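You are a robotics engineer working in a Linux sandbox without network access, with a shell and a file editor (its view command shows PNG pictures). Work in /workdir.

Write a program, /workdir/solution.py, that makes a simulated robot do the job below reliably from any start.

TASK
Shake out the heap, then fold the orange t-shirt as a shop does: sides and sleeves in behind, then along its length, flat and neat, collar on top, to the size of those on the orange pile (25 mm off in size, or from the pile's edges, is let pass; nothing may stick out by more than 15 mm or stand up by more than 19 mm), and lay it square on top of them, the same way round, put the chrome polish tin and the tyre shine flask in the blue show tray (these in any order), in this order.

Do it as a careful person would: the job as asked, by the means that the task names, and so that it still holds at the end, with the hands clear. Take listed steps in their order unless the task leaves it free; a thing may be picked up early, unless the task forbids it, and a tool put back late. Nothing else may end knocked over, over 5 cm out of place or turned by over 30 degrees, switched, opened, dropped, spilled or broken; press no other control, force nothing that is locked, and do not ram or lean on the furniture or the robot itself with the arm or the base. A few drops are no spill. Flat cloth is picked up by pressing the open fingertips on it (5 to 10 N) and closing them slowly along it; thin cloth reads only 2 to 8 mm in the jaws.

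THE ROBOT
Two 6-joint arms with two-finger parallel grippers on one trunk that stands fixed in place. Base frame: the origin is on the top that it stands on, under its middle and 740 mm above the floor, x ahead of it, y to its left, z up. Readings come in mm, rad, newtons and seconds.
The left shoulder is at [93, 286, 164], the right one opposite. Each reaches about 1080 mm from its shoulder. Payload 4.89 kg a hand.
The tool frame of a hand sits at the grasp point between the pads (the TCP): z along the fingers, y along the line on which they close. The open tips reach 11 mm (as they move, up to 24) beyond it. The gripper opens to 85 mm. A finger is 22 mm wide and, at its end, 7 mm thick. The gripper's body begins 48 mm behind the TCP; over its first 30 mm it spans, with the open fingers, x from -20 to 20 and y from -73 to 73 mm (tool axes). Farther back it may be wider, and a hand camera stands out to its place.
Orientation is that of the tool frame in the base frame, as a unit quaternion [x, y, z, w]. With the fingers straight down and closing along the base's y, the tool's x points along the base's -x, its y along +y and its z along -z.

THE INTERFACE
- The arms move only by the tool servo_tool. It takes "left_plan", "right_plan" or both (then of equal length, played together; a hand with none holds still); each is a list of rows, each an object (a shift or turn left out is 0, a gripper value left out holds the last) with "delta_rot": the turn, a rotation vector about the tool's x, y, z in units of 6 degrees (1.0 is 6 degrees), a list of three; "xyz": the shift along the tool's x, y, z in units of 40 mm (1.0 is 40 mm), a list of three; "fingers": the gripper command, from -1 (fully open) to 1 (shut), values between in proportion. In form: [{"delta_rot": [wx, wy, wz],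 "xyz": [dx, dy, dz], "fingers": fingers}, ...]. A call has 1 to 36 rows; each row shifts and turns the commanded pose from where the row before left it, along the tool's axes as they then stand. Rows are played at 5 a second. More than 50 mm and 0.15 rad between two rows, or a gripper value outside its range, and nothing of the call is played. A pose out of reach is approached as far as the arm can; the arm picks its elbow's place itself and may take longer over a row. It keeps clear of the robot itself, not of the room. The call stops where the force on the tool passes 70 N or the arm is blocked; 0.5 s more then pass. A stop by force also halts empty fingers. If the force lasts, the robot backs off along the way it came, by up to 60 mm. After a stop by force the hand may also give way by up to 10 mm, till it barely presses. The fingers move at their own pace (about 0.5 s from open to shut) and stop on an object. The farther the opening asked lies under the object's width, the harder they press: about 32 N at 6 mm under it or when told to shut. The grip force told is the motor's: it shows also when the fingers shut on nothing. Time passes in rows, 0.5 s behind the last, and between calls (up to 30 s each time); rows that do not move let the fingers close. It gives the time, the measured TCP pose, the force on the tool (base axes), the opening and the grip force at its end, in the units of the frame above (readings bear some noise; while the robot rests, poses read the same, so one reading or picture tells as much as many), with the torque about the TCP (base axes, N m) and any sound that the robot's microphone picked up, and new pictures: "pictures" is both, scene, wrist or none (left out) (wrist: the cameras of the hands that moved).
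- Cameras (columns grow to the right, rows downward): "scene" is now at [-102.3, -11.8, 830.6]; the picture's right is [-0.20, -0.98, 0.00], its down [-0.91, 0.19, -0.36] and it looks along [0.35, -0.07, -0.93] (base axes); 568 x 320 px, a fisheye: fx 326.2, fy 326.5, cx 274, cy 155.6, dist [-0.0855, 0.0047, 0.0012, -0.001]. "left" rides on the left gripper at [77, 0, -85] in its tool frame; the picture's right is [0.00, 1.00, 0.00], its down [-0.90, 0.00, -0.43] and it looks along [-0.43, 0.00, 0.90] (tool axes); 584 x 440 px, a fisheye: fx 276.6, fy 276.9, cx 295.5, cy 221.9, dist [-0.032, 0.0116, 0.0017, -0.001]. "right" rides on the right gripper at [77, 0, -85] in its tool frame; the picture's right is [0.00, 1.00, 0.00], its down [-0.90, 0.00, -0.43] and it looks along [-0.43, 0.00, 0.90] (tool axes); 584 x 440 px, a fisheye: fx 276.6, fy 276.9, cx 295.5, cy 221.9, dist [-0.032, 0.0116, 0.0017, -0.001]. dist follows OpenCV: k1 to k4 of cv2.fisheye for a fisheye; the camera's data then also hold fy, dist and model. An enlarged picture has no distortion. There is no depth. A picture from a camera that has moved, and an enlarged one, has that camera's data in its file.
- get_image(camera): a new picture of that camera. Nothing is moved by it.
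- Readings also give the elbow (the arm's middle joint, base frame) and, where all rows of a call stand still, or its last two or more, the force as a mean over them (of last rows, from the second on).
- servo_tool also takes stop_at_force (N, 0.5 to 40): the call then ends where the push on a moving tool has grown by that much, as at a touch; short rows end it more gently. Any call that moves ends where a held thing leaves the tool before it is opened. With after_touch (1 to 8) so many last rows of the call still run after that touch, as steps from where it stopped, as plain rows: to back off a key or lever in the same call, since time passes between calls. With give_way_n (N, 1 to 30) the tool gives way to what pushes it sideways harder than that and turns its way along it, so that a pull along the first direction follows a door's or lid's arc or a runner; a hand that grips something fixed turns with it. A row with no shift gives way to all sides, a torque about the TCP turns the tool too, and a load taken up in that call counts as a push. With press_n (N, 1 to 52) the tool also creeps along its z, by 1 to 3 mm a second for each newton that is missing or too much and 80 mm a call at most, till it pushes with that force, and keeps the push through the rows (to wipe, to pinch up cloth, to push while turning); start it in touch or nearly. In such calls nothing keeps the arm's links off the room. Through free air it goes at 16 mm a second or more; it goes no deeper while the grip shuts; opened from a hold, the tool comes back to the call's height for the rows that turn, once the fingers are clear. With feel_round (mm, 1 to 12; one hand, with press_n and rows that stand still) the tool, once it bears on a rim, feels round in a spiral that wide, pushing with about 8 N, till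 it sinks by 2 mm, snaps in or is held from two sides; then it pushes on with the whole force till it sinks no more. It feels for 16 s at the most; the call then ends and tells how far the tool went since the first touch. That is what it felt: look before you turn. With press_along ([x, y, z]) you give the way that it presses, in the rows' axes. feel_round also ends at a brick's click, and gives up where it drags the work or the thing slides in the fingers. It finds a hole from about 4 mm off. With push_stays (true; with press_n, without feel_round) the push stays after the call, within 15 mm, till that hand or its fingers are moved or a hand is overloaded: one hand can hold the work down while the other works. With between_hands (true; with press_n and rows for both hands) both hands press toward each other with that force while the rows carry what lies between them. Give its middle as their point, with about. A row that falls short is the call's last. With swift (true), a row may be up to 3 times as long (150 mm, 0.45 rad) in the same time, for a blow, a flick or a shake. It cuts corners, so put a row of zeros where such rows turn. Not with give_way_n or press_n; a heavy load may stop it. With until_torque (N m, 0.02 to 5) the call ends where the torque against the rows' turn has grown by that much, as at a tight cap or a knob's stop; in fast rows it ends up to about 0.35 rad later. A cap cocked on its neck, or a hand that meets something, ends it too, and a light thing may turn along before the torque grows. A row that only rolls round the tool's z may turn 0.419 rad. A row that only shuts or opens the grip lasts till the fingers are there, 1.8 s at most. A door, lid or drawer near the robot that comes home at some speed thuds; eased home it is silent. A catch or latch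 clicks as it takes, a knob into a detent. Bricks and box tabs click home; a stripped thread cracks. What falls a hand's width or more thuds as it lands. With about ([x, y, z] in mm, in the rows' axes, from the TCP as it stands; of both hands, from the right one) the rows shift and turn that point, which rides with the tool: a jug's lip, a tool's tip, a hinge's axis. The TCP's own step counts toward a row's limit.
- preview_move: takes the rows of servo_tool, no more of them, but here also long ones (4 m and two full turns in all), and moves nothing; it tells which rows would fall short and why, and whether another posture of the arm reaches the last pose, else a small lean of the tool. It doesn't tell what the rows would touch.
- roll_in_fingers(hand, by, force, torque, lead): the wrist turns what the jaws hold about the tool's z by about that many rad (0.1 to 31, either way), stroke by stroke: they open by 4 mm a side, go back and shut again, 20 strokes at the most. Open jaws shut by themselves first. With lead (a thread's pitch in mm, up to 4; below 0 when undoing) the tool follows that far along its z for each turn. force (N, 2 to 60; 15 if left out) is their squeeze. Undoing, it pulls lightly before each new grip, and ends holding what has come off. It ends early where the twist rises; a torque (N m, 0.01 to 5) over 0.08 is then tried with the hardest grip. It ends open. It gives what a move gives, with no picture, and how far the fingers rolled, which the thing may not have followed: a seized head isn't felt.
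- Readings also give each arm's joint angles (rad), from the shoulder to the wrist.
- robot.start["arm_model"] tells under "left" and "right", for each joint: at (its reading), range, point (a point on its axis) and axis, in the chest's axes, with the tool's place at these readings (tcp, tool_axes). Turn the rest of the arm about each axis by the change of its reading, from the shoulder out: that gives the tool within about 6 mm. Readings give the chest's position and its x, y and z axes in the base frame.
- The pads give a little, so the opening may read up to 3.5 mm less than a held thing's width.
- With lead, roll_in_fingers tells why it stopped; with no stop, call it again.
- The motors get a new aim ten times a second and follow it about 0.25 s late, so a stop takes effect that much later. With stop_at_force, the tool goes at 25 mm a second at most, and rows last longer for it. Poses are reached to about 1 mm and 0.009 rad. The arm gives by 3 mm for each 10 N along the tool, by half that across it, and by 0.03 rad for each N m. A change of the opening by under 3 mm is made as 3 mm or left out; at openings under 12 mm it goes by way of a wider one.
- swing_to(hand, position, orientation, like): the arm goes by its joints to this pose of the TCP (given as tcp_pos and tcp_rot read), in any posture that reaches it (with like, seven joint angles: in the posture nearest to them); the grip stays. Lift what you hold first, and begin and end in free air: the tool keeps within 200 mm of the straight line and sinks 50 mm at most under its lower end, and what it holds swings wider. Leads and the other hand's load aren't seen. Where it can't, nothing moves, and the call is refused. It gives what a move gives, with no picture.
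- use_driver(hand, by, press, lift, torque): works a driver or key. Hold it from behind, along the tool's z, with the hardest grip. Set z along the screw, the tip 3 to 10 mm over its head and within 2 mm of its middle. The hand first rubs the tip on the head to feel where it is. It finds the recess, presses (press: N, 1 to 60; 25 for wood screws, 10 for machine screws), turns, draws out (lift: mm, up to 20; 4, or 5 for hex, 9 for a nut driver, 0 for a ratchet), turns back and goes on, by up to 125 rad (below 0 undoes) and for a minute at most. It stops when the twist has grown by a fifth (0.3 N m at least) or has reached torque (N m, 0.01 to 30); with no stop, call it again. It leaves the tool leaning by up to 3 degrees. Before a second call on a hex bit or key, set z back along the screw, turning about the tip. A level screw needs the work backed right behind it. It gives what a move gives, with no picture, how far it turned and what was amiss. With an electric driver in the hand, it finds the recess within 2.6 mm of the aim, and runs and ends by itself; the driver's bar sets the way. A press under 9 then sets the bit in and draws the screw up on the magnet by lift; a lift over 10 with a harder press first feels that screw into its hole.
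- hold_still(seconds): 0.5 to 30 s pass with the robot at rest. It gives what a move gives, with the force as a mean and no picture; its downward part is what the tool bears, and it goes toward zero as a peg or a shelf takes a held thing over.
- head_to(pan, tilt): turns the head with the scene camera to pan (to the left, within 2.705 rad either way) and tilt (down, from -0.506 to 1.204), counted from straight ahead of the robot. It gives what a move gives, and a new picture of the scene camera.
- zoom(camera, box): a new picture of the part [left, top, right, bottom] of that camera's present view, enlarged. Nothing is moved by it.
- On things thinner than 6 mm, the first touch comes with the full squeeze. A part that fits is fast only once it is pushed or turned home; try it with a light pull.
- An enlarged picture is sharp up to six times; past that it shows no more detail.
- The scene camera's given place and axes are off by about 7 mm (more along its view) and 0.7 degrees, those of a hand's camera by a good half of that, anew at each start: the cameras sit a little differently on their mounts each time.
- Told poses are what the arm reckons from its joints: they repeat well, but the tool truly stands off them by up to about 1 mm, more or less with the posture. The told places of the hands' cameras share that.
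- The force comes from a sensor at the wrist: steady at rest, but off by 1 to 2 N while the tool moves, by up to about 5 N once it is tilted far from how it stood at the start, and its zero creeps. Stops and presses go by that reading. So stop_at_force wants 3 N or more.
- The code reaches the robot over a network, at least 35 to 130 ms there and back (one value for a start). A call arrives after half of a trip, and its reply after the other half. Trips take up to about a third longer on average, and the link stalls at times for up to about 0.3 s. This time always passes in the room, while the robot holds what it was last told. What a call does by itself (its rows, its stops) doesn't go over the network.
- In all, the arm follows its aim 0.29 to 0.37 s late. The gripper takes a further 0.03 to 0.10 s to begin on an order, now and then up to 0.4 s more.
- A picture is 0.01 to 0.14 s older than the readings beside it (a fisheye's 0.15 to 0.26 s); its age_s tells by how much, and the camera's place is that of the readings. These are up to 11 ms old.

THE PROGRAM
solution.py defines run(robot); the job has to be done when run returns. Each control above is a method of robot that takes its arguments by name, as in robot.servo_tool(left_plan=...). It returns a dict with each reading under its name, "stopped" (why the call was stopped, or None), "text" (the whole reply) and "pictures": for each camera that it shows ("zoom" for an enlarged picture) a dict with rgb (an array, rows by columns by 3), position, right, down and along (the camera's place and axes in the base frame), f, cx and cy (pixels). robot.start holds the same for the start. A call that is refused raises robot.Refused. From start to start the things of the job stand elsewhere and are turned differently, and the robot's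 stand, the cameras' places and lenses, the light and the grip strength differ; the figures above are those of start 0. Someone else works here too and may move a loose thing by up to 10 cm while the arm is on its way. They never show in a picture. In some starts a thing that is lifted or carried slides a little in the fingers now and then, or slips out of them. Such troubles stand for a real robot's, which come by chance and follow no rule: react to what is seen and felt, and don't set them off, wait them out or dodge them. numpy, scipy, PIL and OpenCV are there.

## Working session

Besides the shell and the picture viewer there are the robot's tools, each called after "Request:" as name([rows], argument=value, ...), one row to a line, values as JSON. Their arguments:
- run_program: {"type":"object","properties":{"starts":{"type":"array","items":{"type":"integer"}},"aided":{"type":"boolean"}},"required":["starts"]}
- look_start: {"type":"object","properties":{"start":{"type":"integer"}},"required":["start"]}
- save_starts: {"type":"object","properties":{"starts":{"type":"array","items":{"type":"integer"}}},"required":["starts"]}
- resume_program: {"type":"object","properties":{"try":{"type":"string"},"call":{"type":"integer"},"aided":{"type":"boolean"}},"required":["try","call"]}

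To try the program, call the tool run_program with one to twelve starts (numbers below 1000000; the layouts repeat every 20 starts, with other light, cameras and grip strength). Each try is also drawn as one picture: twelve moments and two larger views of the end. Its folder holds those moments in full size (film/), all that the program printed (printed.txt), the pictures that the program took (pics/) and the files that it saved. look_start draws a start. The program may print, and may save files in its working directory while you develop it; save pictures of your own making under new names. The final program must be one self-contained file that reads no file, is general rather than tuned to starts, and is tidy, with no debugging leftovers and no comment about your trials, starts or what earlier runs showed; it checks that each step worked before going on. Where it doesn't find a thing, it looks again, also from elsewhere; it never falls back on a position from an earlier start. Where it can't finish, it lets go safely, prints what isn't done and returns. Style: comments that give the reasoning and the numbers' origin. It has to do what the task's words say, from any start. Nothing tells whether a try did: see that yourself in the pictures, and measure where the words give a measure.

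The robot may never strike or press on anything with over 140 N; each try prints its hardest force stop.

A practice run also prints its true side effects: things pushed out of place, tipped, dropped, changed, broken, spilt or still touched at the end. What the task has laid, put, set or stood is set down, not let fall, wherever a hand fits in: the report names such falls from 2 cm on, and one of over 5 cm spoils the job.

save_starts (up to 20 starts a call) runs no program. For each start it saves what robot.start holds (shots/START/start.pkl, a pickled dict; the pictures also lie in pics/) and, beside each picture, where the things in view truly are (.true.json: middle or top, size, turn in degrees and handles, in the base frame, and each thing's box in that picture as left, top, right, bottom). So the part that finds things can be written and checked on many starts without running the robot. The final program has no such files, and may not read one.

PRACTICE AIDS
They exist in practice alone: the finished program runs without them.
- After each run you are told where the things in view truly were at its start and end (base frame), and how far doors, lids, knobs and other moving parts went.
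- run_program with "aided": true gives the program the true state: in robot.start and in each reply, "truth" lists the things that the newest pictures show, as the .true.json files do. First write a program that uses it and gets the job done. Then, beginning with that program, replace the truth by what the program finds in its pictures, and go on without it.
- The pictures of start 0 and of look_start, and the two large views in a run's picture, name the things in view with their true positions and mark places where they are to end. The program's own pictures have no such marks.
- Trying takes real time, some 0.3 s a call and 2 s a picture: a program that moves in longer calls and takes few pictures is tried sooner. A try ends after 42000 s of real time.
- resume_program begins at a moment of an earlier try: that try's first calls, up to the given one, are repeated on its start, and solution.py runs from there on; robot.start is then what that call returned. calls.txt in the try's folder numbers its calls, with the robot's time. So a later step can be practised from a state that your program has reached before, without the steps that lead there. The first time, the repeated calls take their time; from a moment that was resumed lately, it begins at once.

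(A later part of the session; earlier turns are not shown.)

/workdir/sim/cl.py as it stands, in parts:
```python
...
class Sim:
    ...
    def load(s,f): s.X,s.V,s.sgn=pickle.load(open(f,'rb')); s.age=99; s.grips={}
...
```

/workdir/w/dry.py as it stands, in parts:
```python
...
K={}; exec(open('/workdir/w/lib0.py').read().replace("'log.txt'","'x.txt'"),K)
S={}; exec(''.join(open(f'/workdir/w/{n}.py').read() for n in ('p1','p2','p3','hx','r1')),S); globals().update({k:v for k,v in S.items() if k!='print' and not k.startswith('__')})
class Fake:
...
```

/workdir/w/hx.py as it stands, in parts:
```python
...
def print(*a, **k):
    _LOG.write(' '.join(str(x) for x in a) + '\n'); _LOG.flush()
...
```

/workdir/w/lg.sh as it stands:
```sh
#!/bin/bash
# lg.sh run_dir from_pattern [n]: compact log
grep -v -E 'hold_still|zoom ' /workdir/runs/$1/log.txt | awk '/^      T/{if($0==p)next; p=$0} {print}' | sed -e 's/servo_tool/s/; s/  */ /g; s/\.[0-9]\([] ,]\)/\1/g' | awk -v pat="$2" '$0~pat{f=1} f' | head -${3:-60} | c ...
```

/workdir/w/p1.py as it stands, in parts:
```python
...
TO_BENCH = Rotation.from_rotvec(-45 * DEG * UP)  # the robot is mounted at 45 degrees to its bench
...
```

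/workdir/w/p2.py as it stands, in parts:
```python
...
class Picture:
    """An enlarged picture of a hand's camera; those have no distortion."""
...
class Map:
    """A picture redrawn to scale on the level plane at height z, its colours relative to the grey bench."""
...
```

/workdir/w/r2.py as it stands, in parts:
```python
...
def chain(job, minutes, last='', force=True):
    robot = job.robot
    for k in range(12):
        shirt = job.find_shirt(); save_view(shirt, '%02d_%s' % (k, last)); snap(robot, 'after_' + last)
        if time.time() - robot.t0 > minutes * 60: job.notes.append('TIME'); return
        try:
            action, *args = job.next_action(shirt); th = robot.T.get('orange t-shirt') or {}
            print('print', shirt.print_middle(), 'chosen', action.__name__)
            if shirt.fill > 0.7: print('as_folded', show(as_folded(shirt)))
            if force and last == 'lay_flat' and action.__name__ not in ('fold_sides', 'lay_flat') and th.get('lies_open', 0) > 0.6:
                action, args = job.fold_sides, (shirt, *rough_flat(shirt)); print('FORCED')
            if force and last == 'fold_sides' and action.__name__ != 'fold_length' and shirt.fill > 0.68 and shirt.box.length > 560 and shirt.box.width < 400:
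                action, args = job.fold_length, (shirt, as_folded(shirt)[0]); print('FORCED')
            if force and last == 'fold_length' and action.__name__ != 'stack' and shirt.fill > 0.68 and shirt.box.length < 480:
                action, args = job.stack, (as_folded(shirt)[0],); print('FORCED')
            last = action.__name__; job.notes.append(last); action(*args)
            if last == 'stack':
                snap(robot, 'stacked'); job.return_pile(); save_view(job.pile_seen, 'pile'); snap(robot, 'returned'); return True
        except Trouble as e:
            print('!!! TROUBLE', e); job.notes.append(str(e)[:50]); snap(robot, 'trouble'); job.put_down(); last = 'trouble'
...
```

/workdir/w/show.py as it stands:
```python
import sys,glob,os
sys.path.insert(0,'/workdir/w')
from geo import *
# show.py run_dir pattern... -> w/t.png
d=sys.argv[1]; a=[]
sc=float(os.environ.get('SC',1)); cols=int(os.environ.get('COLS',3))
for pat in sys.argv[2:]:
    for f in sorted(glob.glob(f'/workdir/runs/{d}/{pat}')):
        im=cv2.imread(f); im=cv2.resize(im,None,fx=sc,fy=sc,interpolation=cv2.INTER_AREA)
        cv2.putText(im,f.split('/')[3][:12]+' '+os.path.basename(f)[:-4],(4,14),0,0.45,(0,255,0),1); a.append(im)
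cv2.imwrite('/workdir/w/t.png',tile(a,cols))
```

View /workdir/w/t.png

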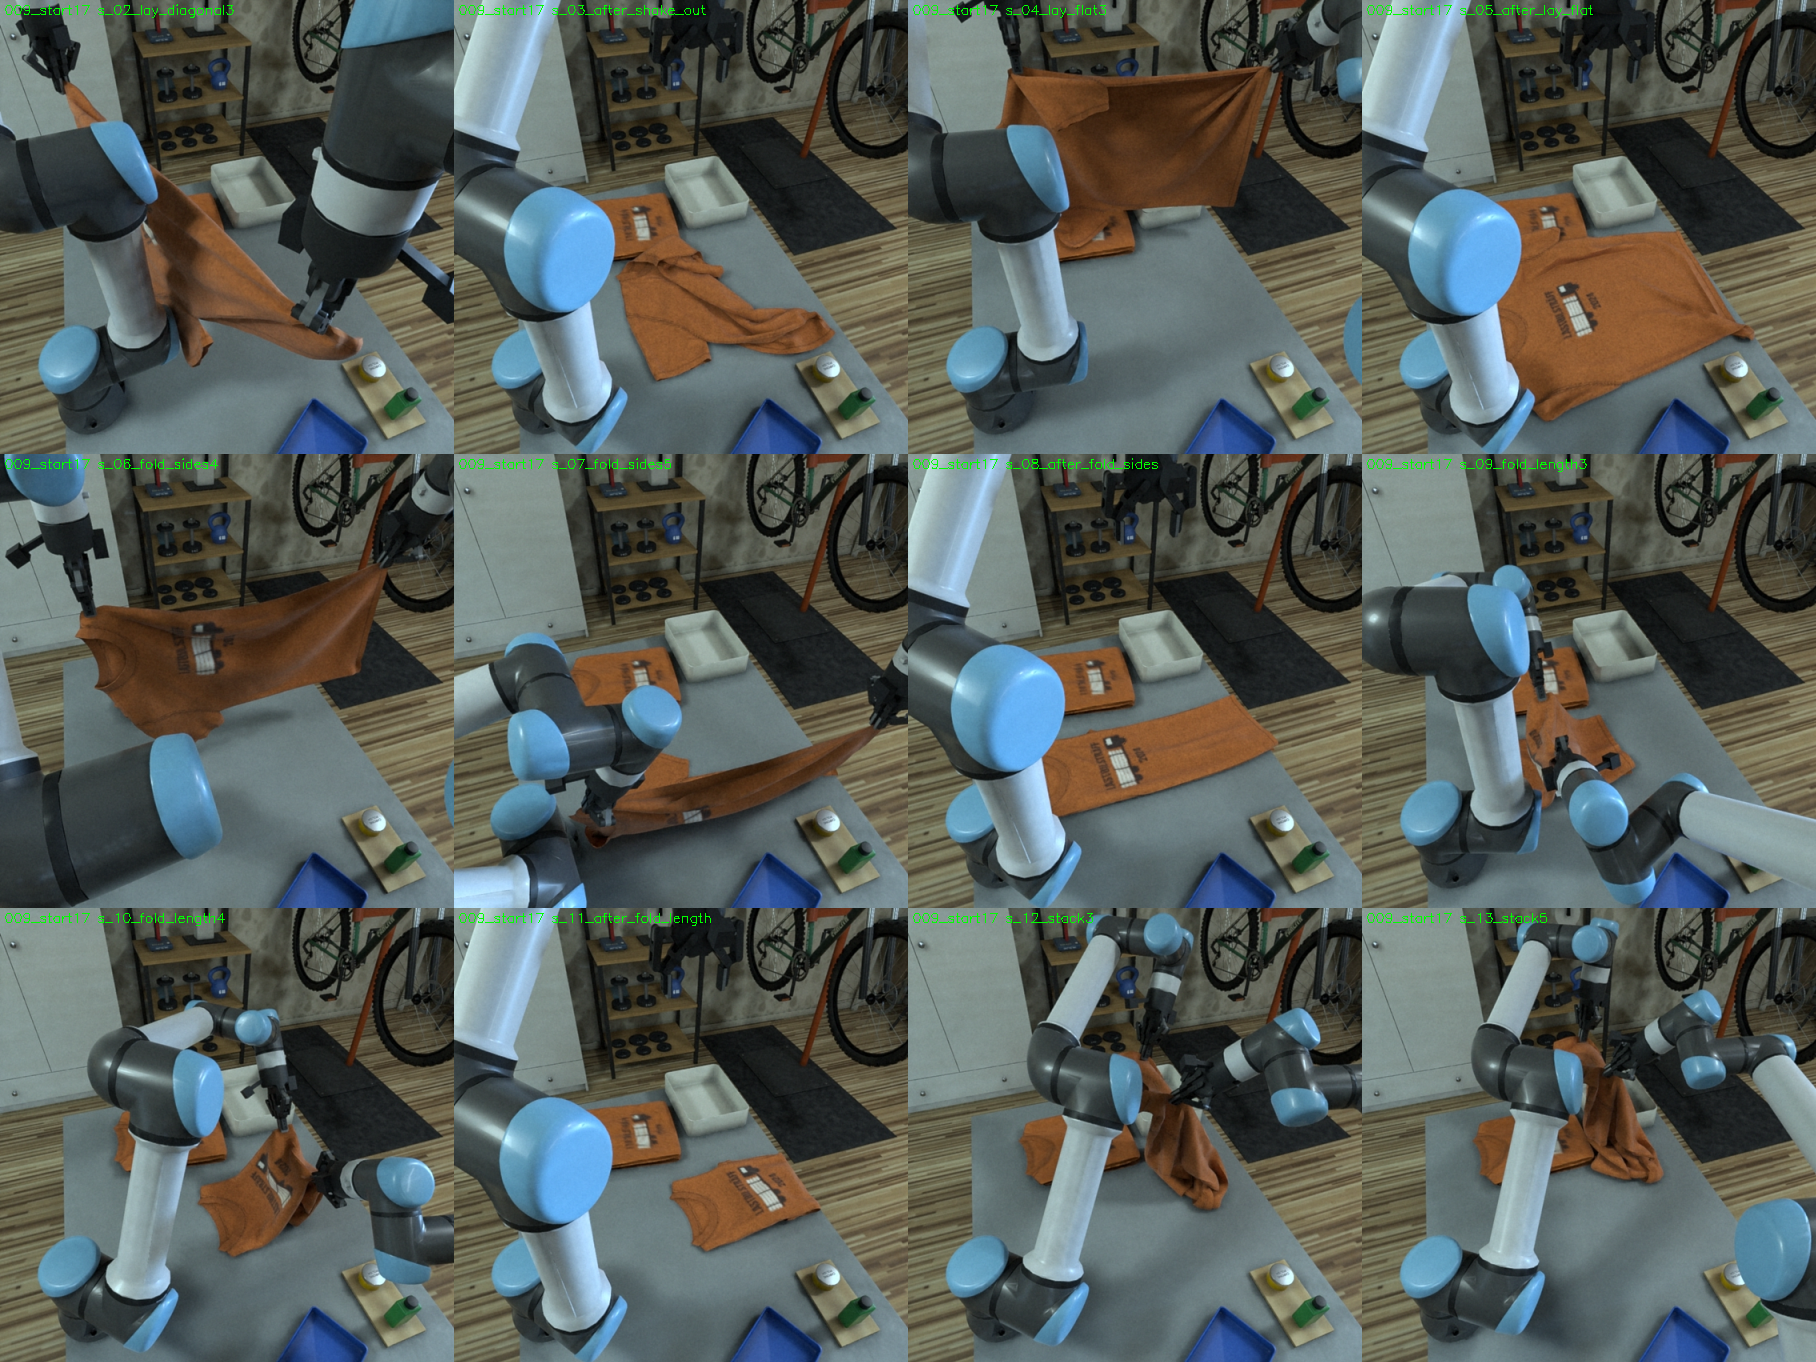

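```bash
cd /workdir; cat > w/rv.py <<'E'
# load helpers for offline study of a run: views(run) -> list of (call, Picture, truth)
import sys,pickle,glob,json,os,re,numpy as np,cv2
exec(''.join(open(f'/workdir/w/{n}.py').read() for n in ('p1','p2','p3')))
np.set_printoptions(precision=1,suppress=True)
def loadz(f,shift=np.zeros(3)):
    j=json.load(open(f[:-4]+'.json')); j['rgb']=np.ascontiguousarray(cv2.imread(f)[:,:,::-1]); return Picture(j,shift)
def info(run):
    t=open(f'/workdir/runs/{run}/log.txt').read(); m=re.search(r'shift \[(.*?)\] edges (\S+) (\S+)',t)
    return np.array(m[1].split(),float),float(m[2]),float(m[3])
def truth_at(run,call):
    th=None
    for n,_,_,o in pickle.load(open(f'/workdir/runs/{run}/log.pkl','rb')):
        if n>call: break
        for t in o.get('truth') or []:
            if t['name']=='orange t-shirt': th=t
    return th
def draw(m,pts=(),lines=(),step=50,label=''):
    im=np.ascontiguousarray(np.clip(m.rgb*150,0,255).astype(np.uint8)[:,:,::-1].transpose(1,0,2)[::-1,::-1]); H,W=im.shape[:2]
    px=lambda p:(int(round(W-1-(p[1]-m.low[1])/m.cell)),int(round(H-1-(p[0]-m.low[0])/m.cell)))
    for u in range(int(np.ceil(m.low[0]/step))*step,int(m.low[0]+H*m.cell),step):
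        y=px((u,0))[1]; im[y,::4]=255; cv2.putText(im,str(u),(0,y),0,.35,(255,255,0),1)
    for v in range(int(np.ceil(m.low[1]/step))*step,int(m.low[1]+W*m.cell),step):
        x=px((0,v))[0]; im[::4,x]=255
        if v%100==0: cv2.putText(im,str(v),(x-10,H-3),0,.35,(255,255,0),1)
    for l in lines: cv2.polylines(im,[np.array([px(p) for p in l])],True,(0,255,0),1)
    for p,c in pts: cv2.circle(im,px(p),3,c,-1)
    cv2.putText(im,label,(30,12),0,.45,(0,255,0),1); return im
def tile(a,cols):
    h=max(i.shape[0] for i in a); w=max(i.shape[1] for i in a); o=np.zeros((h*((len(a)+cols-1)//cols),w*cols,3),np.uint8)
    for k,i in enumerate(a): o[k//cols*h:k//cols*h+i.shape[0],k%cols*w:k%cols*w+i.shape[1]]=i
    return o
E
ls runs/009_start17/pics | head -40; sed -n 35,42p runs/009_start17/calls.txt | cut -c1-150
```

```text
000_left.json
000_left.png
000_right.json
000_right.png
000_scene.json
000_scene.png
001_scene.json
001_scene.png
004_zoom.json
004_zoom.png
008_zoom.json
008_zoom.png
012_zoom.json
012_zoom.png
015_zoom.json
015_zoom.png
016_zoom.json
016_zoom.png
024_zoom.json
024_zoom.png
030_zoom.json
030_zoom.png
035_zoom.json
035_zoom.png
036_zoom.json
036_zoom.png
043_zoom.json
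043_zoom.png
048_zoom.json
048_zoom.png
049_zoom.json
049_zoom.png
056_zoom.json
056_zoom.png
059_zoom.json
059_zoom.png
064_zoom.json
064_zoom.png
065_zoom.json
065_zoom.png
35 68.1 s zoom
36 72.9 s servo_tool
37 75.3 s servo_tool
38 76.3 s hold_still
39 76.4 s zoom
40 76.5 s zoom
41 79.5 s servo_tool
42 80.7 s servo_tool
```

```bash
cd /workdir; cat >> w/rv.py <<'E'
def views(run):
    """[(call, file, name)] of the find_shirt pictures"""
    t=open(f'/workdir/runs/{run}/log.txt').read().split('\n'); zs=[int(l.split()[0]) for l in t if re.match(r'\s*\d+ zoom',l)]
    fs=sorted(glob.glob(f'/workdir/runs/{run}/pics/*zoom.png')); out=[]; last=None; act='heap'
    for l in t:
        if re.match(r'\s*\d+ zoom',l): last=int(l.split()[0])
        m=re.match(r'== (shake_out|lay_flat|fold_sides|fold_length|stack|put_down|\w*lay\w*|\w*fold\w*)',l)
        if m: act=m[1]
        if '-> find_shirt' in l: out.append((last,fs[zs.index(last)],act))
    return out
def B3(p): return TO_BENCH.apply(p)
E
cat > /tmp/a.py <<'E'
exec(open('/workdir/w/rv.py').read())
ims=[]
for run in ('009_start1','009_start11','009_start17'):
    sh,e,le=info(run)
    for c,f,a in views(run):
        if a in('lay_flat','fold_sides'):
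            m=Map(loadz(f,sh),5,(230,e-60),(800,200),1); th=truth_at(run,c)
            pts=[(B3(p)[:2],(255,0,0)) for p in th['own_corners']]+[(B3(th['neck'])[:2],(0,0,255))]
            ims.append(draw(m,pts,label=run+a))
cv2.imwrite('/workdir/w/t.png',tile(ims,2))
E
python3 /tmp/a.py
```

```text
(no output)
```

View /workdir/w/t.png

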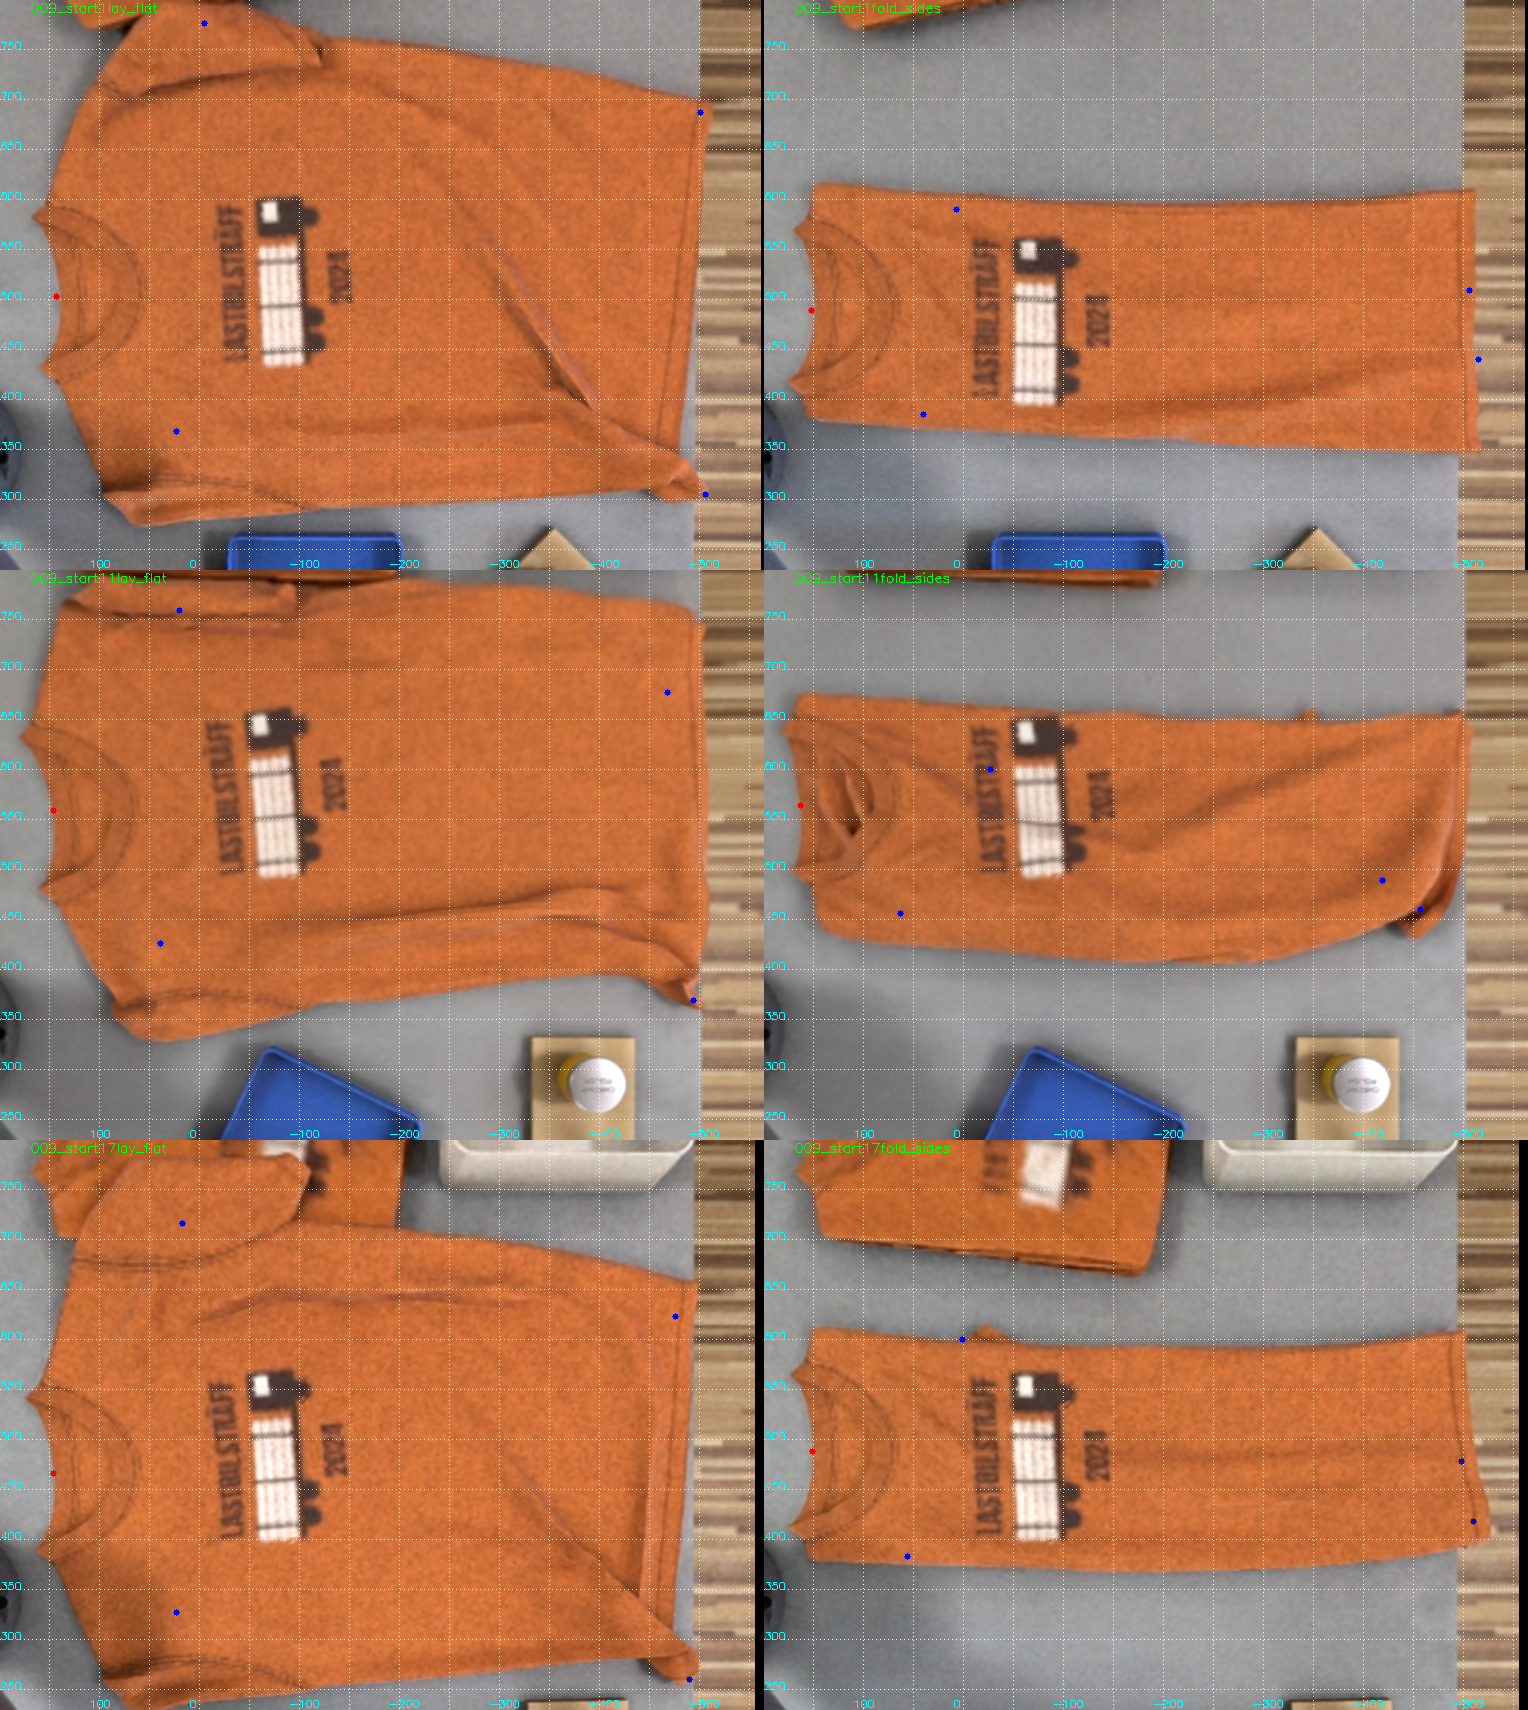

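```bash
cd /workdir; python3 - <<'E'
import pickle
L=pickle.load(open('runs/009_start1/log.pkl','rb'))
for n,name,_,o in L:
    if n in (43,): print(n,o['text'][:1500]); 
    if n==52 or n==51:
        for t in o.get('truth') or []: print(t)
E
for s in 0 1 6 11 17; do grep -B1 -E 'servo_tool  [567] wall +[0-9]{2,3}\.' runs/009_start$s/log.txt | grep -E 'servo_tool  [567]' | grep -E ' [0-9]\.[0-9]\] y' | sed -e 's/servo_tool//; s/  */ /g' | cut -c1-200; done
```

```text
43 time_s: 93.5
left_tcp_pos: [357.9, 535.2, 26.2]
left_tcp_rot: [0.383, 0.924, 0.001, 0.001]
left_contact_force: [-2.8, -2.6, 20.4]
left_moment: [-0.19, 0.14, -0.01]
left_grip_width: 7.5
left_gripper_force: 2.3
left_joint angles: [-0.803, -0.089, 0.0, 2.613, 2.527, 1.569, -1.59]
left_elbow: [38.9, 387.9, 586.9]
right_tcp_pos: [773.2, 89.8, 26.3]
right_tcp_rot: [0.924, -0.382, 0.0, -0.003]
right_contact_force: [-0.3, 0.1, 4.4]
right_moment: [-0.04, 0.04, -0.01]
right_grip_width: 4.4
right_gripper_force: 21.5
right_joint angles: [0.466, 1.115, 0.0, 0.668, 1.791, 1.567, -1.892]
right_elbow: [397.9, -241.9, 350.9]
left joints allow a turn about the tool's z of: [1.396, -4.538]
right joints allow a turn about the tool's z of: [4.887, -1.047]
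chest position: [0.0, -0.0, 164.1]
chest axes: [[1.0, 0.0, 0.0002], [0.0, 1.0, 0.0002], [-0.0002, -0.0002, 1.0]]
head pan, tilt: [0.478, 0.759]
{'name': 'orange t-shirt', 'centre': [448.0, 233.0, 7.0], 'corners': [[324.0, 535.0, 17.0], [159.0, 376.0, 12.0], [616.0, -117.0, -2.0], [790.0, 75.0, 7.0]], 'top_z': 27.0, 'own_corners': [[675.0, -53.0, -16.0], [718.0, 2.0, 0.0], [244.0, 301.0, 6.0], [412.0, 422.0, 1.0]], 'lies_open': 0.47, 'neck': [238.0, 453.0, 2.0]}
{'name': 'chrome polish tin', 'centre': [396.0, -99.0, 28.0], 'size': [52.0, 52.0, 36.0], 'yaw': -179.0, 'tilt': 0, 'foot_top_z': [10.0, 46.0]}
{'name': 'meet tray', 'top': [226.0, 59.0, 4.0], 'size': [124.0, 164.0], 'yaw': 45.0}
{'name': 'tyre shine flask', 'centre': [397.0, -189.0, 62.0], 'size': [44.0, 30.0, 103.0], 'yaw': -179.0, 'tilt': 0, 'foot_top_z': [10.0, 113.0]}
{'name': 'polish board', 'centre': [396.0, -144.0, 5.0], 'size': [100.0, 170.0, 10.0], 'yaw': -179.0, 'tilt': 0, 'foot_top_z': [0.0, 10.0]}
{'name': 'orange t-shirt', 'centre': [448.0, 233.0, 7.0], 'corners': [[324.0, 535.0, 17.0], [159.0, 376.0, 12.0], [616.0, -117.0, -2.0], [790.0, 75.0, 7.0]], 'top_z': 27.0, 'own_corners': [[675.0, -53.0, -16.0], [718.0, 2.0, 0.0], [244.0, 301.0, 6.0], [412.0, 422.0, 1.0]], 'lies_open': 0.47, 'neck': [238.0, 453.0, 2.0]}
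{'name': 'chrome polish tin', 'centre': [396.0, -99.0, 28.0], 'size': [52.0, 52.0, 36.0], 'yaw': -179.0, 'tilt': 0, 'foot_top_z': [10.0, 46.0]}
{'name': 'meet tray', 'top': [226.0, 59.0, 4.0], 'size': [124.0, 164.0], 'yaw': 45.0}
{'name': 'tyre shine flask', 'centre': [397.0, -189.0, 62.0], 'size': [44.0, 30.0, 103.0], 'yaw': -179.0, 'tilt': 0, 'foot_top_z': [10.0, 113.0]}
{'name': 'polish board', 'centre': [396.0, -144.0, 5.0], 'size': [100.0, 170.0, 10.0], 'yaw': -179.0, 'tilt': 0, 'foot_top_z': [0.0, 10.0]}
 33 5 wall 284.9 t=63.4 | L [460.4 21.5 2.8] y-62 l3 w3.2 g21 F[0.8 0.1 6.7] | R [ 327.6 -424.4 2.9] y89 l0 w5.3 g7 F[-0.6 0. 8.2] 
 43 5 wall 220.5 t=85.9 | L [624.3 181.7 2.3] y-90 l0 w4.8 g7 F[ 1.1 -0.9 2.2] | R [ 605.2 -417.7 3. ] y89 l0 w2.4 g32 F[ 0.3 -0.6 4.3] 
 23 5 wall 81.8 t=41.2 | R [ 410.9 -486. 1.8] y77 l0 w3.6 g21 F[1. 0.4 4.1] 
 33 5 wall 258.9 t=65.3 | L [476.7 4.5 2.2] y-90 l0 w8.3 g2 F[ 1.3 -0.3 6.3] | R [ 347.4 -465.5 3.2] y89 l0 w4.4 g21 F[1.2 0.4 4.5] 
 43 5 wall 342.4 t=93.5 | L [631.6 125.3 1.9] y-90 l0 w7.5 g2 F[-3.8 0.1 20.4] | R [ 610.4 -483.2 2.1] y90 l0 w4.4 g21 F[-0.1 0.3 4.4] 
 55 7 wall 85.6 t=115.0 | L [ 562.7 -194.7 3.8] y-91 l27 w3.9 g18 F[0. 0.4 4.8] | R [ 393.1 -189.4 4.5] y88 l27 w3.9 g21 F[3. 0.4 5.5] 
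 17 5 wall 114.8 t=21.7 | L [ 682.4 -303.4 1.5] y-20 l0 w5.6 g31 F[-0.4 0.8 4.6] 
 55 5 wall 92.3 t=112.0 | R [ 587.1 -176.5 2.3] y77 l0 w4.0 g43 F[-0.4 0.8 4.1] 
 71 5 wall 159.6 t=150.3 | R [ 527.6 -449.9 2.3] y77 l0 w4.0 g13 F[-0.5 -0.5 5.4] 
 81 5 wall 72.4 t=170.6 | L [ 259.8 -248. 1.1] y-11 l0 w5.2 g30 F[-0.4 -0.1 6. ] 
 87 5 wall 208.4 t=189.0 | R [ 506.5 -479. 5.7] y76 l0 w6.8 g17 F[ 1.5 -0.5 7.6] 
 17 5 wall 87.3 t=21.7 | L [ 478.5 -172.5 0.9] y-27 l0 w6.8 g17 F[0.4 0.8 5.2] 
 23 5 wall 179.7 t=40.6 | R [ 452.2 -489.4 1.7] y77 l0 w6.8 g2 F[ 0.8 -0.4 6.6] 
 33 5 wall 267.9 t=67.7 | L [486.9 1.6 2.4] y-89 l0 w3.6 g23 F[0.4 0.6 5.9] | R [ 399.2 -484.8 1.7] y89 l0 w3.9 g5 F[ 0.6 -0.1 4.3] 
 43 5 wall 217.2 t=91.1 | L [675. 143.7 2. ] y-90 l0 w5.7 g3 F[-1. 0.7 6.5] | R [ 661.3 -486.4 3.5] y-9 l7 w1.6 g20 F[ 0.3 -0.1 3.9] 
 55 7 wall 219.4 t=117.5 | L [ 623.2 -182.9 3.4] y-91 l26 w2.9 g7 F[0.6 0.5 1. ] | R [ 438.5 -179.2 3.7] y88 l26 w7.3 g2 F[-1.9 -0.4 3.6] 
 17 5 wall 115.4 t=21.8 | L [ 376.5 -171.9 0.9] y-24 l0 w6.4 g18 F[-1.3 -1.2 5.5] 
 23 5 wall 199.8 t=41.4 | R [ 379.6 -478.4 3.5] y77 l0 w6.0 g3 F[ 0.4 -0. 6.9] 
 33 5 wall 289.1 t=65.0 | L [470.8 16.5 2.2] y-89 l0 w3.6 g31 F[ 0.1 -1.4 6. ] | R [ 288.2 -453.6 2.2] y89 l0 w7.2 g4 F[ 0.4 -0.1 5.4] 
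 43 5 wall 248.2 t=87.8 | L [590.4 129.8 2. ] y-90 l0 w3.6 g32 F[ 1.8 -0.5 6.8] | R [ 568.4 -477.4 2.6] y90 l0 w5.2 g5 F[0.1 0.6 6.4] 
 55 7 wall 220.1 t=111.9 | L [ 562.7 -192.2 3.5] y-90 l27 w5.2 g2 F[ 1.1 -0.1 3.6] | R [ 397.8 -190.4 3.4] y89 l27 w5.2 g5 F[-1.7 1.4 3.8] 
 72 6 wall 109.8 t=139.8 | L [ 562.9 -218.5 5.2] y-87 l27 w4.4 g31 F[-0.8 0.2 3.8] | R [ 383.7 -226.2 5.4] y-86 l27 w4.4 g31 F[-1.5 1.6 4.2] 
 96 5 wall 77.1 t=173.0 | L [ 569.6 -356.2 1.6] y-128 l0 w11.6 g31 F[1.6 0.6 4.4] 
```

```bash
cd /workdir; w/lg.sh 009_start6 '== shake_out' 50; echo; w/lg.sh 009_start0 '== fold_sides' 26; echo; w/lg.sh 009_start3 '== strip_site' 60 | grep -v '^ T'
```

```text
== shake_out (Blob(Box([ 570 -241] -79.5deg 210x230) area 36798 fill 0.76)) min 0.4
 15 s 6 wall 1 t=17 | L [ 681 -302 55] y-20 l0 w70 g0 F[-0 -0 0] 
 16 s 2 wall 24 t=18 | L [ 681 -304 2. ] y-20 l0 w70 g0 F[0. 0. 1] 
 T [[566, -342, 4], [539, -238, 2], [687, -326, 12], [498, -317, 1]] [589, -139, 5] 0.12 144.0
 17 s 5 wall 114 t=21 | L [ 682 -303 1] y-20 l0 w5 g31 F[-0 0 4] 
 T [[566, -342, 4], [539, -238, 2], [694, -310, 13], [498, -317, 1]] [590, -139, 5] 0.12 144.0
 18 s 31 wall 261 t=29 | L [608 10 313] y-89 l0 w5 g31 F[-0 -0 -1. ] | R [ 513. -407 240] y76 l0 w85 g0 F[ 0 0 -0] 
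 T [[534, -387, 2], [561, -199, 26], [607, -1, 325], [465, -277, 4]] [564, 38, 37] 0 348.0
 T [[534, -387, 2], [561, -199, 26], [607, -1, 325], [465, -277, 4]] [564, 37, 37] 0 348.0
 T [[534, -387, 2], [561, -199, 26], [607, -1, 325], [465, -277, 4]] [563, 38, 37] 0 348.0
 21 s 3 wall 39 t=32 | R [ 535 -371 56] y77 l0 w60 g0 F[ 0 -0 -0] 
 T [[534, -387, 2], [561, -199, 26], [606, -1, 325], [465, -277, 4]] [563, 38, 37] 0.21 348.0
 22 s 2 wall 55 t=34 | R [ 537 -371 1] y76 l0 w60 g0 F[-0 -0 2] 
 T [[535, -389, 2], [561, -199, 26], [606, -1, 325], [465, -277, 4]] [563, 38, 37] 0.21 348.0
 23 s 5 wall 195 t=41 | R [ 536 -371 0. ] y77 l0 w4 g16 F[-0 0 3] 
 T [[532, -391, 13], [561, -199, 26], [606, -1, 325], [465, -276, 4]] [563, 38, 37] 0 348.0
== lay_diagonal (735) min 12.5
 24 s 13 wall 142 t=44 | L [824 173. 519] y-144 l0 w5 g31 F[-3 -2. -1] | R [132 -79 519] y34 l0 w3 g43 F[ 3. 0 -0] 
 T [[117, -91, 533], [439, 52, 238], [815, 168, 531], [274, 9, 348]] [622, 133, 340] 0.18 552.0
 T [[117, -91, 533], [438, 54, 239], [815, 168, 531], [274, 8, 349]] [622, 135, 340] 0.19 552.0
 26 s 22 wall 191 t=50 | L [ 691 -216 71] y-144 l0 w40 g0 F[-0 -0 -1] | R [ 444 -444 60] y35 l0 w40 g0 F[ 0 -0 -0] 
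 T [[432, -463, 17], [483, -86, 2], [689, -219, 20], [368, -217, 1]] [706, -78, 3] 0.25 81.0
== find_shirt () min 18.1
 27 s 10 wall 22 t=54 | L [ 498 -128 618] y0 l0 w85 g0 F[-0 -0 -0] | R [ 61 -479 390] y44 l0 w85 g0 F[0 0 0] 
 T [[433, -463, 16], [483, -86, 2], [689, -219, 20], [368, -217, 1]] [706, -78, 3] 0.25 81.0
 -> find_shirt Blob(Box([ 563 -196. ] -52.2deg 273x532) area 74029 fill 0.51)
print None chosen shake_out
== shake_out (Blob(Box([ 563 -196. ] -52.2deg 273x532) area 74029 fill 0.51)) min 18.6
 31 s 7 wall 1 t=57 | L [ 443. -450 57] y-110 l0 w70 g0 F[ 0 -0 -0] 
 32 s 2 wall 1 t=58 | L [ 443 -449 0] y-110 l0 w70 g0 F[ 0 -0 0] 
 33 s 5 wall 41 t=60 | L [ 442 -449 -0] y-110 l0 w2 g43 F[-0 -1. 1] 
 T [[436, -465, 18], [483, -86, 2], [689, -219, 20], [368, -217, 1]] [706, -78, 3] 0.24 81.0
 34 s 31 wall 222 t=67 | L [610 11. 315] y-89 l0 w2 g43 F[-0 -0 -0] | R [ 514 -406 240] y76 l0 w85 g0 F[0 0 0] 
 T [[610, -6, 333], [661, -156, 2], [431, -317, 6], [612, -214, 1]] [537, -387, 28] 0 347.0
 T [[611, -7, 333], [661, -156, 2], [431, -317, 6], [612, -214, 1]] [537, -387, 28] 0 348.0
 37 s 3 wall 37 t=70 | R [ 477 -409 56] y76 l0 w60 g0 F[-0 -0 -0] 
 38 s 2 wall 58 t=72 | R [ 476 -408 1] y77 l0 w60 g0 F[0 0 0] 
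 T [[611, -7, 333], [661, -156, 2], [431, -317, 6], [612, -214, 1]] [538, -387, 26] 0 348.0
 39 s 5 wall 213 t=78 | R [ 478. -409 0. ] y77 l0 w3 g10 F[ 0. 0 -0] 
 T [[611, -7, 333], [660, -157, 2], [431, -315, 6], [612, -214, 1]] [523, -386, 24] 0 348.0
== lay_diagonal (735) min 28.7
 40 s 13 wall 95 t=82 | L [824 172 519. ] y-144 l0 w2 g43 F[-5 -2 -0] | R [133 -77 519] y34 l0 w3 g9 F[ 5 1 -1] 
 T [[811, 163, 537], [486, -12, 458], [153, -11, 302], [450, 66, 287]] [180, -60, 526] 0.16 570.0
 T [[811, 163, 537], [482, -6, 455], [158, -21, 299], [453, 57, 285]] [181, -61, 526] 0.16 570.0
 42 s 22 wall 145 t=87 | L [ 692 -213 69] y-145 l0 w39 g0 F[ 0 -0 -0] | R [ 444 -441 58] y35 l0 w40 g0 F[ 0 0 -0] 
 T [[718, -221, 17], [571, -233, 8], [255, -324, 8], [520, -122, 2]] [460, -415, 2] 0.28 74.0
== find_shirt () min 32.8
 43 s 10 wall 20 t=90 | L [ 501 -128 620] y0 l0 w85 g0 F[-0 -0 -0] | R [ 61 -480. 390] y45 l0 w85 g0 F[0 0 0. ] 
 -> find_shirt Blob(Box([ 541 -219] -48.6deg 284x565) area 87608 fill 0.54)
print None chosen shake_out

== fold_sides (Blob(Box([ 492 -115] 3.8deg 459x657) area 266307 fill 0.88), [484 210], [ 694. -428], [0. 1.]) min 27.3
 41 s 7 wall 34 t=77 | L [623 182 58] y-89 l0 w40 g0 F[-0 -0 0] | R [ 604 -419. 55] y89 l0 w40 g0 F[-0 -0 -0] 
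 42 s 2 wall 21 t=78 | L [624 180 2] y-89 l0 w40 g0 F[-0 -0 4. ] | R [ 605 -418 3] y89 l0 w40 g0 F[-0 0 2] 
 T [[298, -448, 2], [648, -409, 2], [795, 78, 40], [332, 82, 3]] [492, 194, 2] 0.83 62.0
 43 s 5 wall 220 t=85 | L [624 181 2] y-90 l0 w4 g7 F[ 1 -0 2] | R [ 605 -417 3. ] y89 l0 w2 g32 F[ 0 -0 4] 
 T [[308, -454, 2], [631, -409, 2], [793, 83, 40], [334, 81, 3]] [509, 201, 2] 0.82 62.0
== strip_site (610.3950718100015) min 31.9
 -> strip_site ([ 615. -446], [0. 1.])
 44 s 11 wall 71 t=88 | L [547 165 496] y-90 l4 w4 g7 F[-0 -0 -0] | R [ 547 -446 497. ] y89 l23 w2 g31 F[ 1 0 -1] 
 T [[535, -409, 194], [564, -416, 335], [560, 115, 268], [513, 33, 37]] [555, 182, 381] 0.15 508.0
 T [[532, -409, 195], [561, -416, 335], [561, 115, 268], [508, 33, 38]] [555, 182, 381] 0.15 509.0
 46 s 10 wall 66 t=91 | L [284 163 220] y-89 l30 w4 g7 F[ 2. -0 1] | R [ 285 -447 220] y90 l0 w2 g31 F[ 0 -0. -0] 
 T [[415, -422, 7], [325, -427, 61], [368, 120, 17], [507, 8, 3]] [326, 176, 122] 0 234.0
 T [[415, -422, 7], [325, -428, 61], [368, 120, 17], [507, 8, 3]] [326, 176, 122] 0 234.0
 48 s 16 wall 22 t=92 | L [317 162 201] y-90 l33 w4 g7 F[ 1 -2 2] | R [ 323 -447 198] y90 l0 w2 g32 F[0 0 0] 
 ! left hand out of reach, approached as far as the arm can: row 1 (row 1: the arm would meet the robot's body; short by 6 mm and 0.017 rad)
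 T [[416, -421, 7], [324, -427, 36], [375, 119, 12], [507, 8, 3]] [330, 174, 105] 0.38 216.0
 49 s 14 wall 22 t=93 | L [317 162 201] y-90 l33 w4 g7 F[ 1 -2 2] | R [ 357 -447. 174] y90 l0 w2 g32 F[-0 -0 -0] 
 ! left hand out of reach, approached as far as the arm can: row 1 (row 1: the arm would meet the robot's body; short by 44 mm and 0.087 rad)
 T [[416, -422, 7], [328, -421, 17], [375, 120, 12], [507, 8, 3]] [329, 175, 105] 0.38 216.0
 50 s 16 wall 20 t=94 | L [317 162 201] y-90 l33 w4 g7 F[ 1 -2 1] | R [ 378 -446 161] y90 l0 w2 g31 F[-0 0 0] 
 ! left hand out of reach, approached as far as the arm can: row 1 (row 1: the arm would meet the robot's body; short by 30 mm and 0.052 rad)
 T [[416, -422, 7], [330, -420, 12], [375, 120, 11], [507, 8, 3]] [330, 175, 105] 0.38 216.0
 51 s 11 wall 36 t=96 | L [317. 162. 202] y-90 l33 w39 g0 F[ 2 -0 1] | R [ 409 -446 142] y90 l0 w40 g0 F[ 0. 0 -0] 
 ! left hand out of reach, approached as far as the arm can: row 1 (row 1: the arm would meet the robot's body; short by 47 mm and 0.087 rad)
 T [[419, -422, 6], [320, -415, 7], [375, 117, 14], [507, 8, 3]] [288, 151, 62] 0 114.0

== strip_site (602.0) min 9.2
 -> strip_site ([ 683. -416.], [0 1. ])
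 23 s 35 wall 10 t=49 | L [766 179 54] y-89 l0 w40 g0 F[ 0. 0. -0] | R [ 682 -416 53] y90 l8 w40 g0 F[ 0. 0 -0] 
 24 s 7 wall 2 t=52 | L [ 500 -130 619] y0 l0 w85 g0 F[ 0 -0 -0] | R [ 60 -477 391] y45 l0 w85 g0 F[ 0 0 -0] 
== strip_site (605) min 9.4
 -> strip_site ([ 683. -386.], [0 1. ])
== fold_length (<<run_path>.Shape object at 0x7f9585279450>, Box([591 -53. ] -8.0deg 275x667)) min 9.4
 25 s 6 wall 1 t=53 | L [720 -95 57] y-97 l6 w60 g0 F[0 1 0] | R [454 -63. 58] y81 l5 w60 g0 F[-0 0 -0] 
 26 s 2 wall 1 t=55 | L [ 720 -100 3. ] y-98 l5 w60 g0 F[-0 0 3] | R [454 -63 4] y81 l5 w60 g1 F[-1 0 4] 
 27 s 7 wall 3 t=57 | L [694 -95 2] y-97 l26 w0 g33 F[ 0 -0 0] | R [481 -65 3] y82 l27 w0 g32 F[-1 0 -0] 
 28 s 28 wall 2 t=59 | L [705 -15 137] y-97 l41 w0 g33 F[0 0 0] | R [488 -3 117] y81 l38 w0 g32 F[-0 -0 -1. ] 
 ! right hand out of reach, approached as far as the arm can: row 4 (row 4: the arm would meet the other arm; short by 27 mm and 0.052 rad)
 29 s 24 wall 1 t=60 | L [710 18 143] y-97 l44 w0 g33 F[ 0 -0. 1. ] | R [490 -1 118] y82 l38 w0 g32 F[-0 -0 -1. ] 
 ! right hand out of reach, approached as far as the arm can: row 1 (row 1: the arm would meet the other arm; short by 37 mm and 0.052 rad)
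 30 s 18 wall 7 t=65 | L [ 681 -375 60] y-98 l5 w60 g0 F[ 0 -0 0] | R [ 414 -338 56] y81 l6 w59 g0 F[ 0 0 -0] 
packet Box([ 572 -189] -8.0deg 280x370)
== stack (Box([ 572 -189] -8.0deg 280x370)) min 9.7
== slide_pile (Box([871 56] 17.3deg 286x372)) min 9.7
 31 s 8 wall 2 t=67 | L [1117 137 81] y0 l0 w85 g0 F[0 0 0] 
 32 s 18 wall 6 t=71 | L [1020 177 89] y17 l0 w85 g0 F[-0 0 -0] 
== find_pile ([871 56]) min 9.9
 33 s 5 wall 2 t=74 | L [889 54 438] y0 l0 w85 g0 F[ 0 0 -0] | R [ 60 -481 391] y45 l0 w85 g0 F[-0 1 0] 
 -> find_pile Box([865 54] 15.7deg 286x372)
== slide_pile (Box([850 50] 19.5deg 286x372)) min 10.0
 36 s 5 wall 1 t=77 | L [1015 172 80] y15 l0 w85 g0 F[0 0 0] 
 37 s 12 wall 3 t=80 | L [994 176 89] y19 l0 w85 g0 F[ 0. 0 -0] 
== find_pile ([850 50]) min 10.1
 38 s 4 wall 2 t=82 | L [868 50. 439] y0 l0 w85 g0 F[-0 -0 -0] | R [ 59 -479 389] y44 l0 w85 g0 F[-0 0 -0] 
 -> find_pile Box([848 48. ] 20.0deg 286x372)
 41 s 8 wall 3 t=87 | L [ 718 -140 62. ] y-98 l11 w60 g0 F[-0 0 0] | R [ 445 -101 60] y-98 l11 w60 g0 F[-0 0 -0] 
 42 s 2 wall 1 t=88 | L [ 717 -139 8] y-98 l11 w60 g0 F[-0 3. 7] | R [ 446 -101 8] y-98 l12 w60 g0 F[-1 -0 2. ] 
 43 s 6 wall 4 t=91 | L [ 692 -136 5] y-98 l27 w0 g33 F[ 0 -0 0] | R [ 469 -104 4] y-98 l26 w0 g33 F[-0 0 -0] 
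 44 s 36 wall 7 t=96 | L [1023 -95 322] y-60 l4 w0 g33 F[ 0 -0 -0] | R [ 782 -169 328] y-63 l74 w0 g33 F[-1 -0 -0] 
 ! right hand out of reach, approached as far as the arm can: row 20 (row 20: joint 3 at its end (1 is at the shoulder); short by 25 mm and 0.035 rad)
 45 s 22 wall 1 t=97 | L [1021. -96 299] y-60 l7 w0 g33 F[0 0 0] | R [ 782 -170 326] y-63 l74 w0 g34 F[-1 -1 0. ] 
 ! right hand out of reach, approached as far as the arm can: row 1 (row 1: joint 3 at its end (1 is at the shoulder); short by 36 mm and 0.035 rad)
 46 s 21 wall 6 t=102 | L [955. 160. 92.] y-70 l11 w59 g0 F[ 0 -0 -0] | R [696 65. 104] y-70 l33 w60 g0 F[-0 -0 -0] 
== return_pile () min 10.6
== find_pile ([848 48. ], 49) min 10.6
 47 s 9 wall 3 t=106 | L [865 49 440] y0 l0 w85 g0 F[ 0 0 -0] | R [ 61 -482 389] y45 l0 w85 g0 F[ 0 1 -1. ] 
 -> find_pile Box([844 47] 20.0deg 286x372)
== slide_pile (Box([940 66] -0.6deg 286x372)) min 10.7
 50 s 5 wall 1 t=109 | L [657 41 80] y20 l20 w85 g0 F[ 0 -0 0] 
 51 s 20 wall 6 t=113 | L [764. 126 89] y0 l19 w85 g0 F[-0. -0 0] 
== find_pile ([940 66], 49) min 10.8
 52 s 5 wall 2 t=116 | L [958 67. 438] y0 l0 w85 g0 F[ 0 -0 -0] | R [ 59 -478 390] y45 l0 w85 g0 F[-0 0 -0] 
 -> find_pile Box([934 58] 0.9deg 286x372)
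shift [2. 5 0. ] edges -396 423 things_end 333 lane 564 Box([940 66] -0.6deg 286x372)
 truth folded orange t-shirt Box([936 61] 1.0deg 286x372) max u 1083
 truth polish board Box([ 239. -277] -49.0deg 100x170) max u 336
 truth tyre shine flask Box([ 205 -306] -49.0deg 44x30) max u 231
 truth chrome polish tin Box([ 272 -247] -49.0deg 52x52) max u 310
 truth blue show tray Box([182 -63] 0.0deg 130x170) max u 247
 truth white washing tub Box([1002. -275] 0.0deg 290x220) max u 1147
== put_in_tray (find_flask, 44, 55, 52, 1) min 10.9
== locate (find_tray, [ 212 -164. ], 260) min 10.9
 55 s 6 wall 1 t=119 | R [ 268 -110 260] y44 l0 w85 g0 F[ 0 0 -0] 
 58 s 2 wall 1 t=121 | R [228 -8 261] y45 l0 w85 g0 F[-0 1 0] 
 -> locate Box([175 -65] 0.0deg 132x172)
== locate (find_flask, [ 212 -164. ], 170) min 11.0
```

```bash
cd /workdir; SC=.8 COLS=4 python3 w/show.py '009_start6' 's_*.png'; cp w/t.png w/t6.png; w/lg.sh 009_start6 '== shake_out' 140 | grep -A1 -E '== |s 31|s 5 wall|s 13' | grep -E '==|T ' | cut -c1-150
```

```text
== shake_out (Blob(Box([ 570 -241] -79.5deg 210x230) area 36798 fill 0.76)) min 0.4
 T [[566, -342, 4], [539, -238, 2], [694, -310, 13], [498, -317, 1]] [590, -139, 5] 0.12 144.0
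 T [[534, -387, 2], [561, -199, 26], [607, -1, 325], [465, -277, 4]] [564, 38, 37] 0 348.0
 T [[532, -391, 13], [561, -199, 26], [606, -1, 325], [465, -276, 4]] [563, 38, 37] 0 348.0
== lay_diagonal (735) min 12.5
 T [[117, -91, 533], [439, 52, 238], [815, 168, 531], [274, 9, 348]] [622, 133, 340] 0.18 552.0
== find_shirt () min 18.1
== shake_out (Blob(Box([ 563 -196. ] -52.2deg 273x532) area 74029 fill 0.51)) min 18.6
 T [[436, -465, 18], [483, -86, 2], [689, -219, 20], [368, -217, 1]] [706, -78, 3] 0.24 81.0
 T [[610, -6, 333], [661, -156, 2], [431, -317, 6], [612, -214, 1]] [537, -387, 28] 0 347.0
 T [[611, -7, 333], [660, -157, 2], [431, -315, 6], [612, -214, 1]] [523, -386, 24] 0 348.0
== lay_diagonal (735) min 28.7
 T [[811, 163, 537], [486, -12, 458], [153, -11, 302], [450, 66, 287]] [180, -60, 526] 0.16 570.0
== find_shirt () min 32.8
== shake_out (Blob(Box([ 541 -219] -48.6deg 284x565) area 87608 fill 0.54)) min 33.2
 T [[733, -222, 25], [577, -225, 8], [257, -320, 9], [524, -115, 1]] [460, -416, 2] 0.27 60.0
 T [[542, -37, 232], [569, -58, 82], [541, -88, 1], [682, -158, 10]] [595, -159, 2] 0.11 338.0
 T [[542, -38, 232], [567, -58, 81], [541, -88, 1], [682, -158, 10]] [588, -157, 1] 0.11 338.0
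== lay_diagonal (571.3999627310039) min 42.0
== find_shirt () min 46.4
== shake_out (Blob(Box([ 509 -191] -56.5deg 352x511) area 101425 fill 0.56)) min 46.9
 T [[587, -175, 45], [754, -110, 11], [267, -185, 13], [366, -91, 6]] [414, -433, 2] 0 75.0
 T [[629, -175, 5], [609, 23, 325], [502, -235, 15], [524, -350, 1]] [470, -416, 21] 0 349.0
 T [[629, -175, 5], [609, 23, 325], [502, -235, 15], [523, -349, 2]] [494, -427, 6] 0 349.0
== lay_diagonal (735) min 55.7
 T [[679, 123, 156], [832, 180, 530], [435, 77, 248], [172, -18, 246]] [165, -64, 483] 0.14 553.0
== find_shirt () min 59.5
== shake_out (Blob(Box([ 551 -210] -56.5deg 297x564) area 115004 fill 0.69)) min 59.6
 T [[725, 31, 2], [646, -240, 11], [507, -104, 3], [251, -248, 8]] [398, -387, 7] 0.35 66.0
 T [[583, -129, 2], [525, -513, -55], [496, -455, 8], [609, 23, 318]] [573, -100, 2] 0.25 327.0
== lay_diagonal (735) min 71.9
 T [[414, 62, 179], [95, -88, 437], [155, -59, 514], [831, 179, 526]] [485, 98, 381] 0.17 542.0
== find_shirt () min 75.0
```

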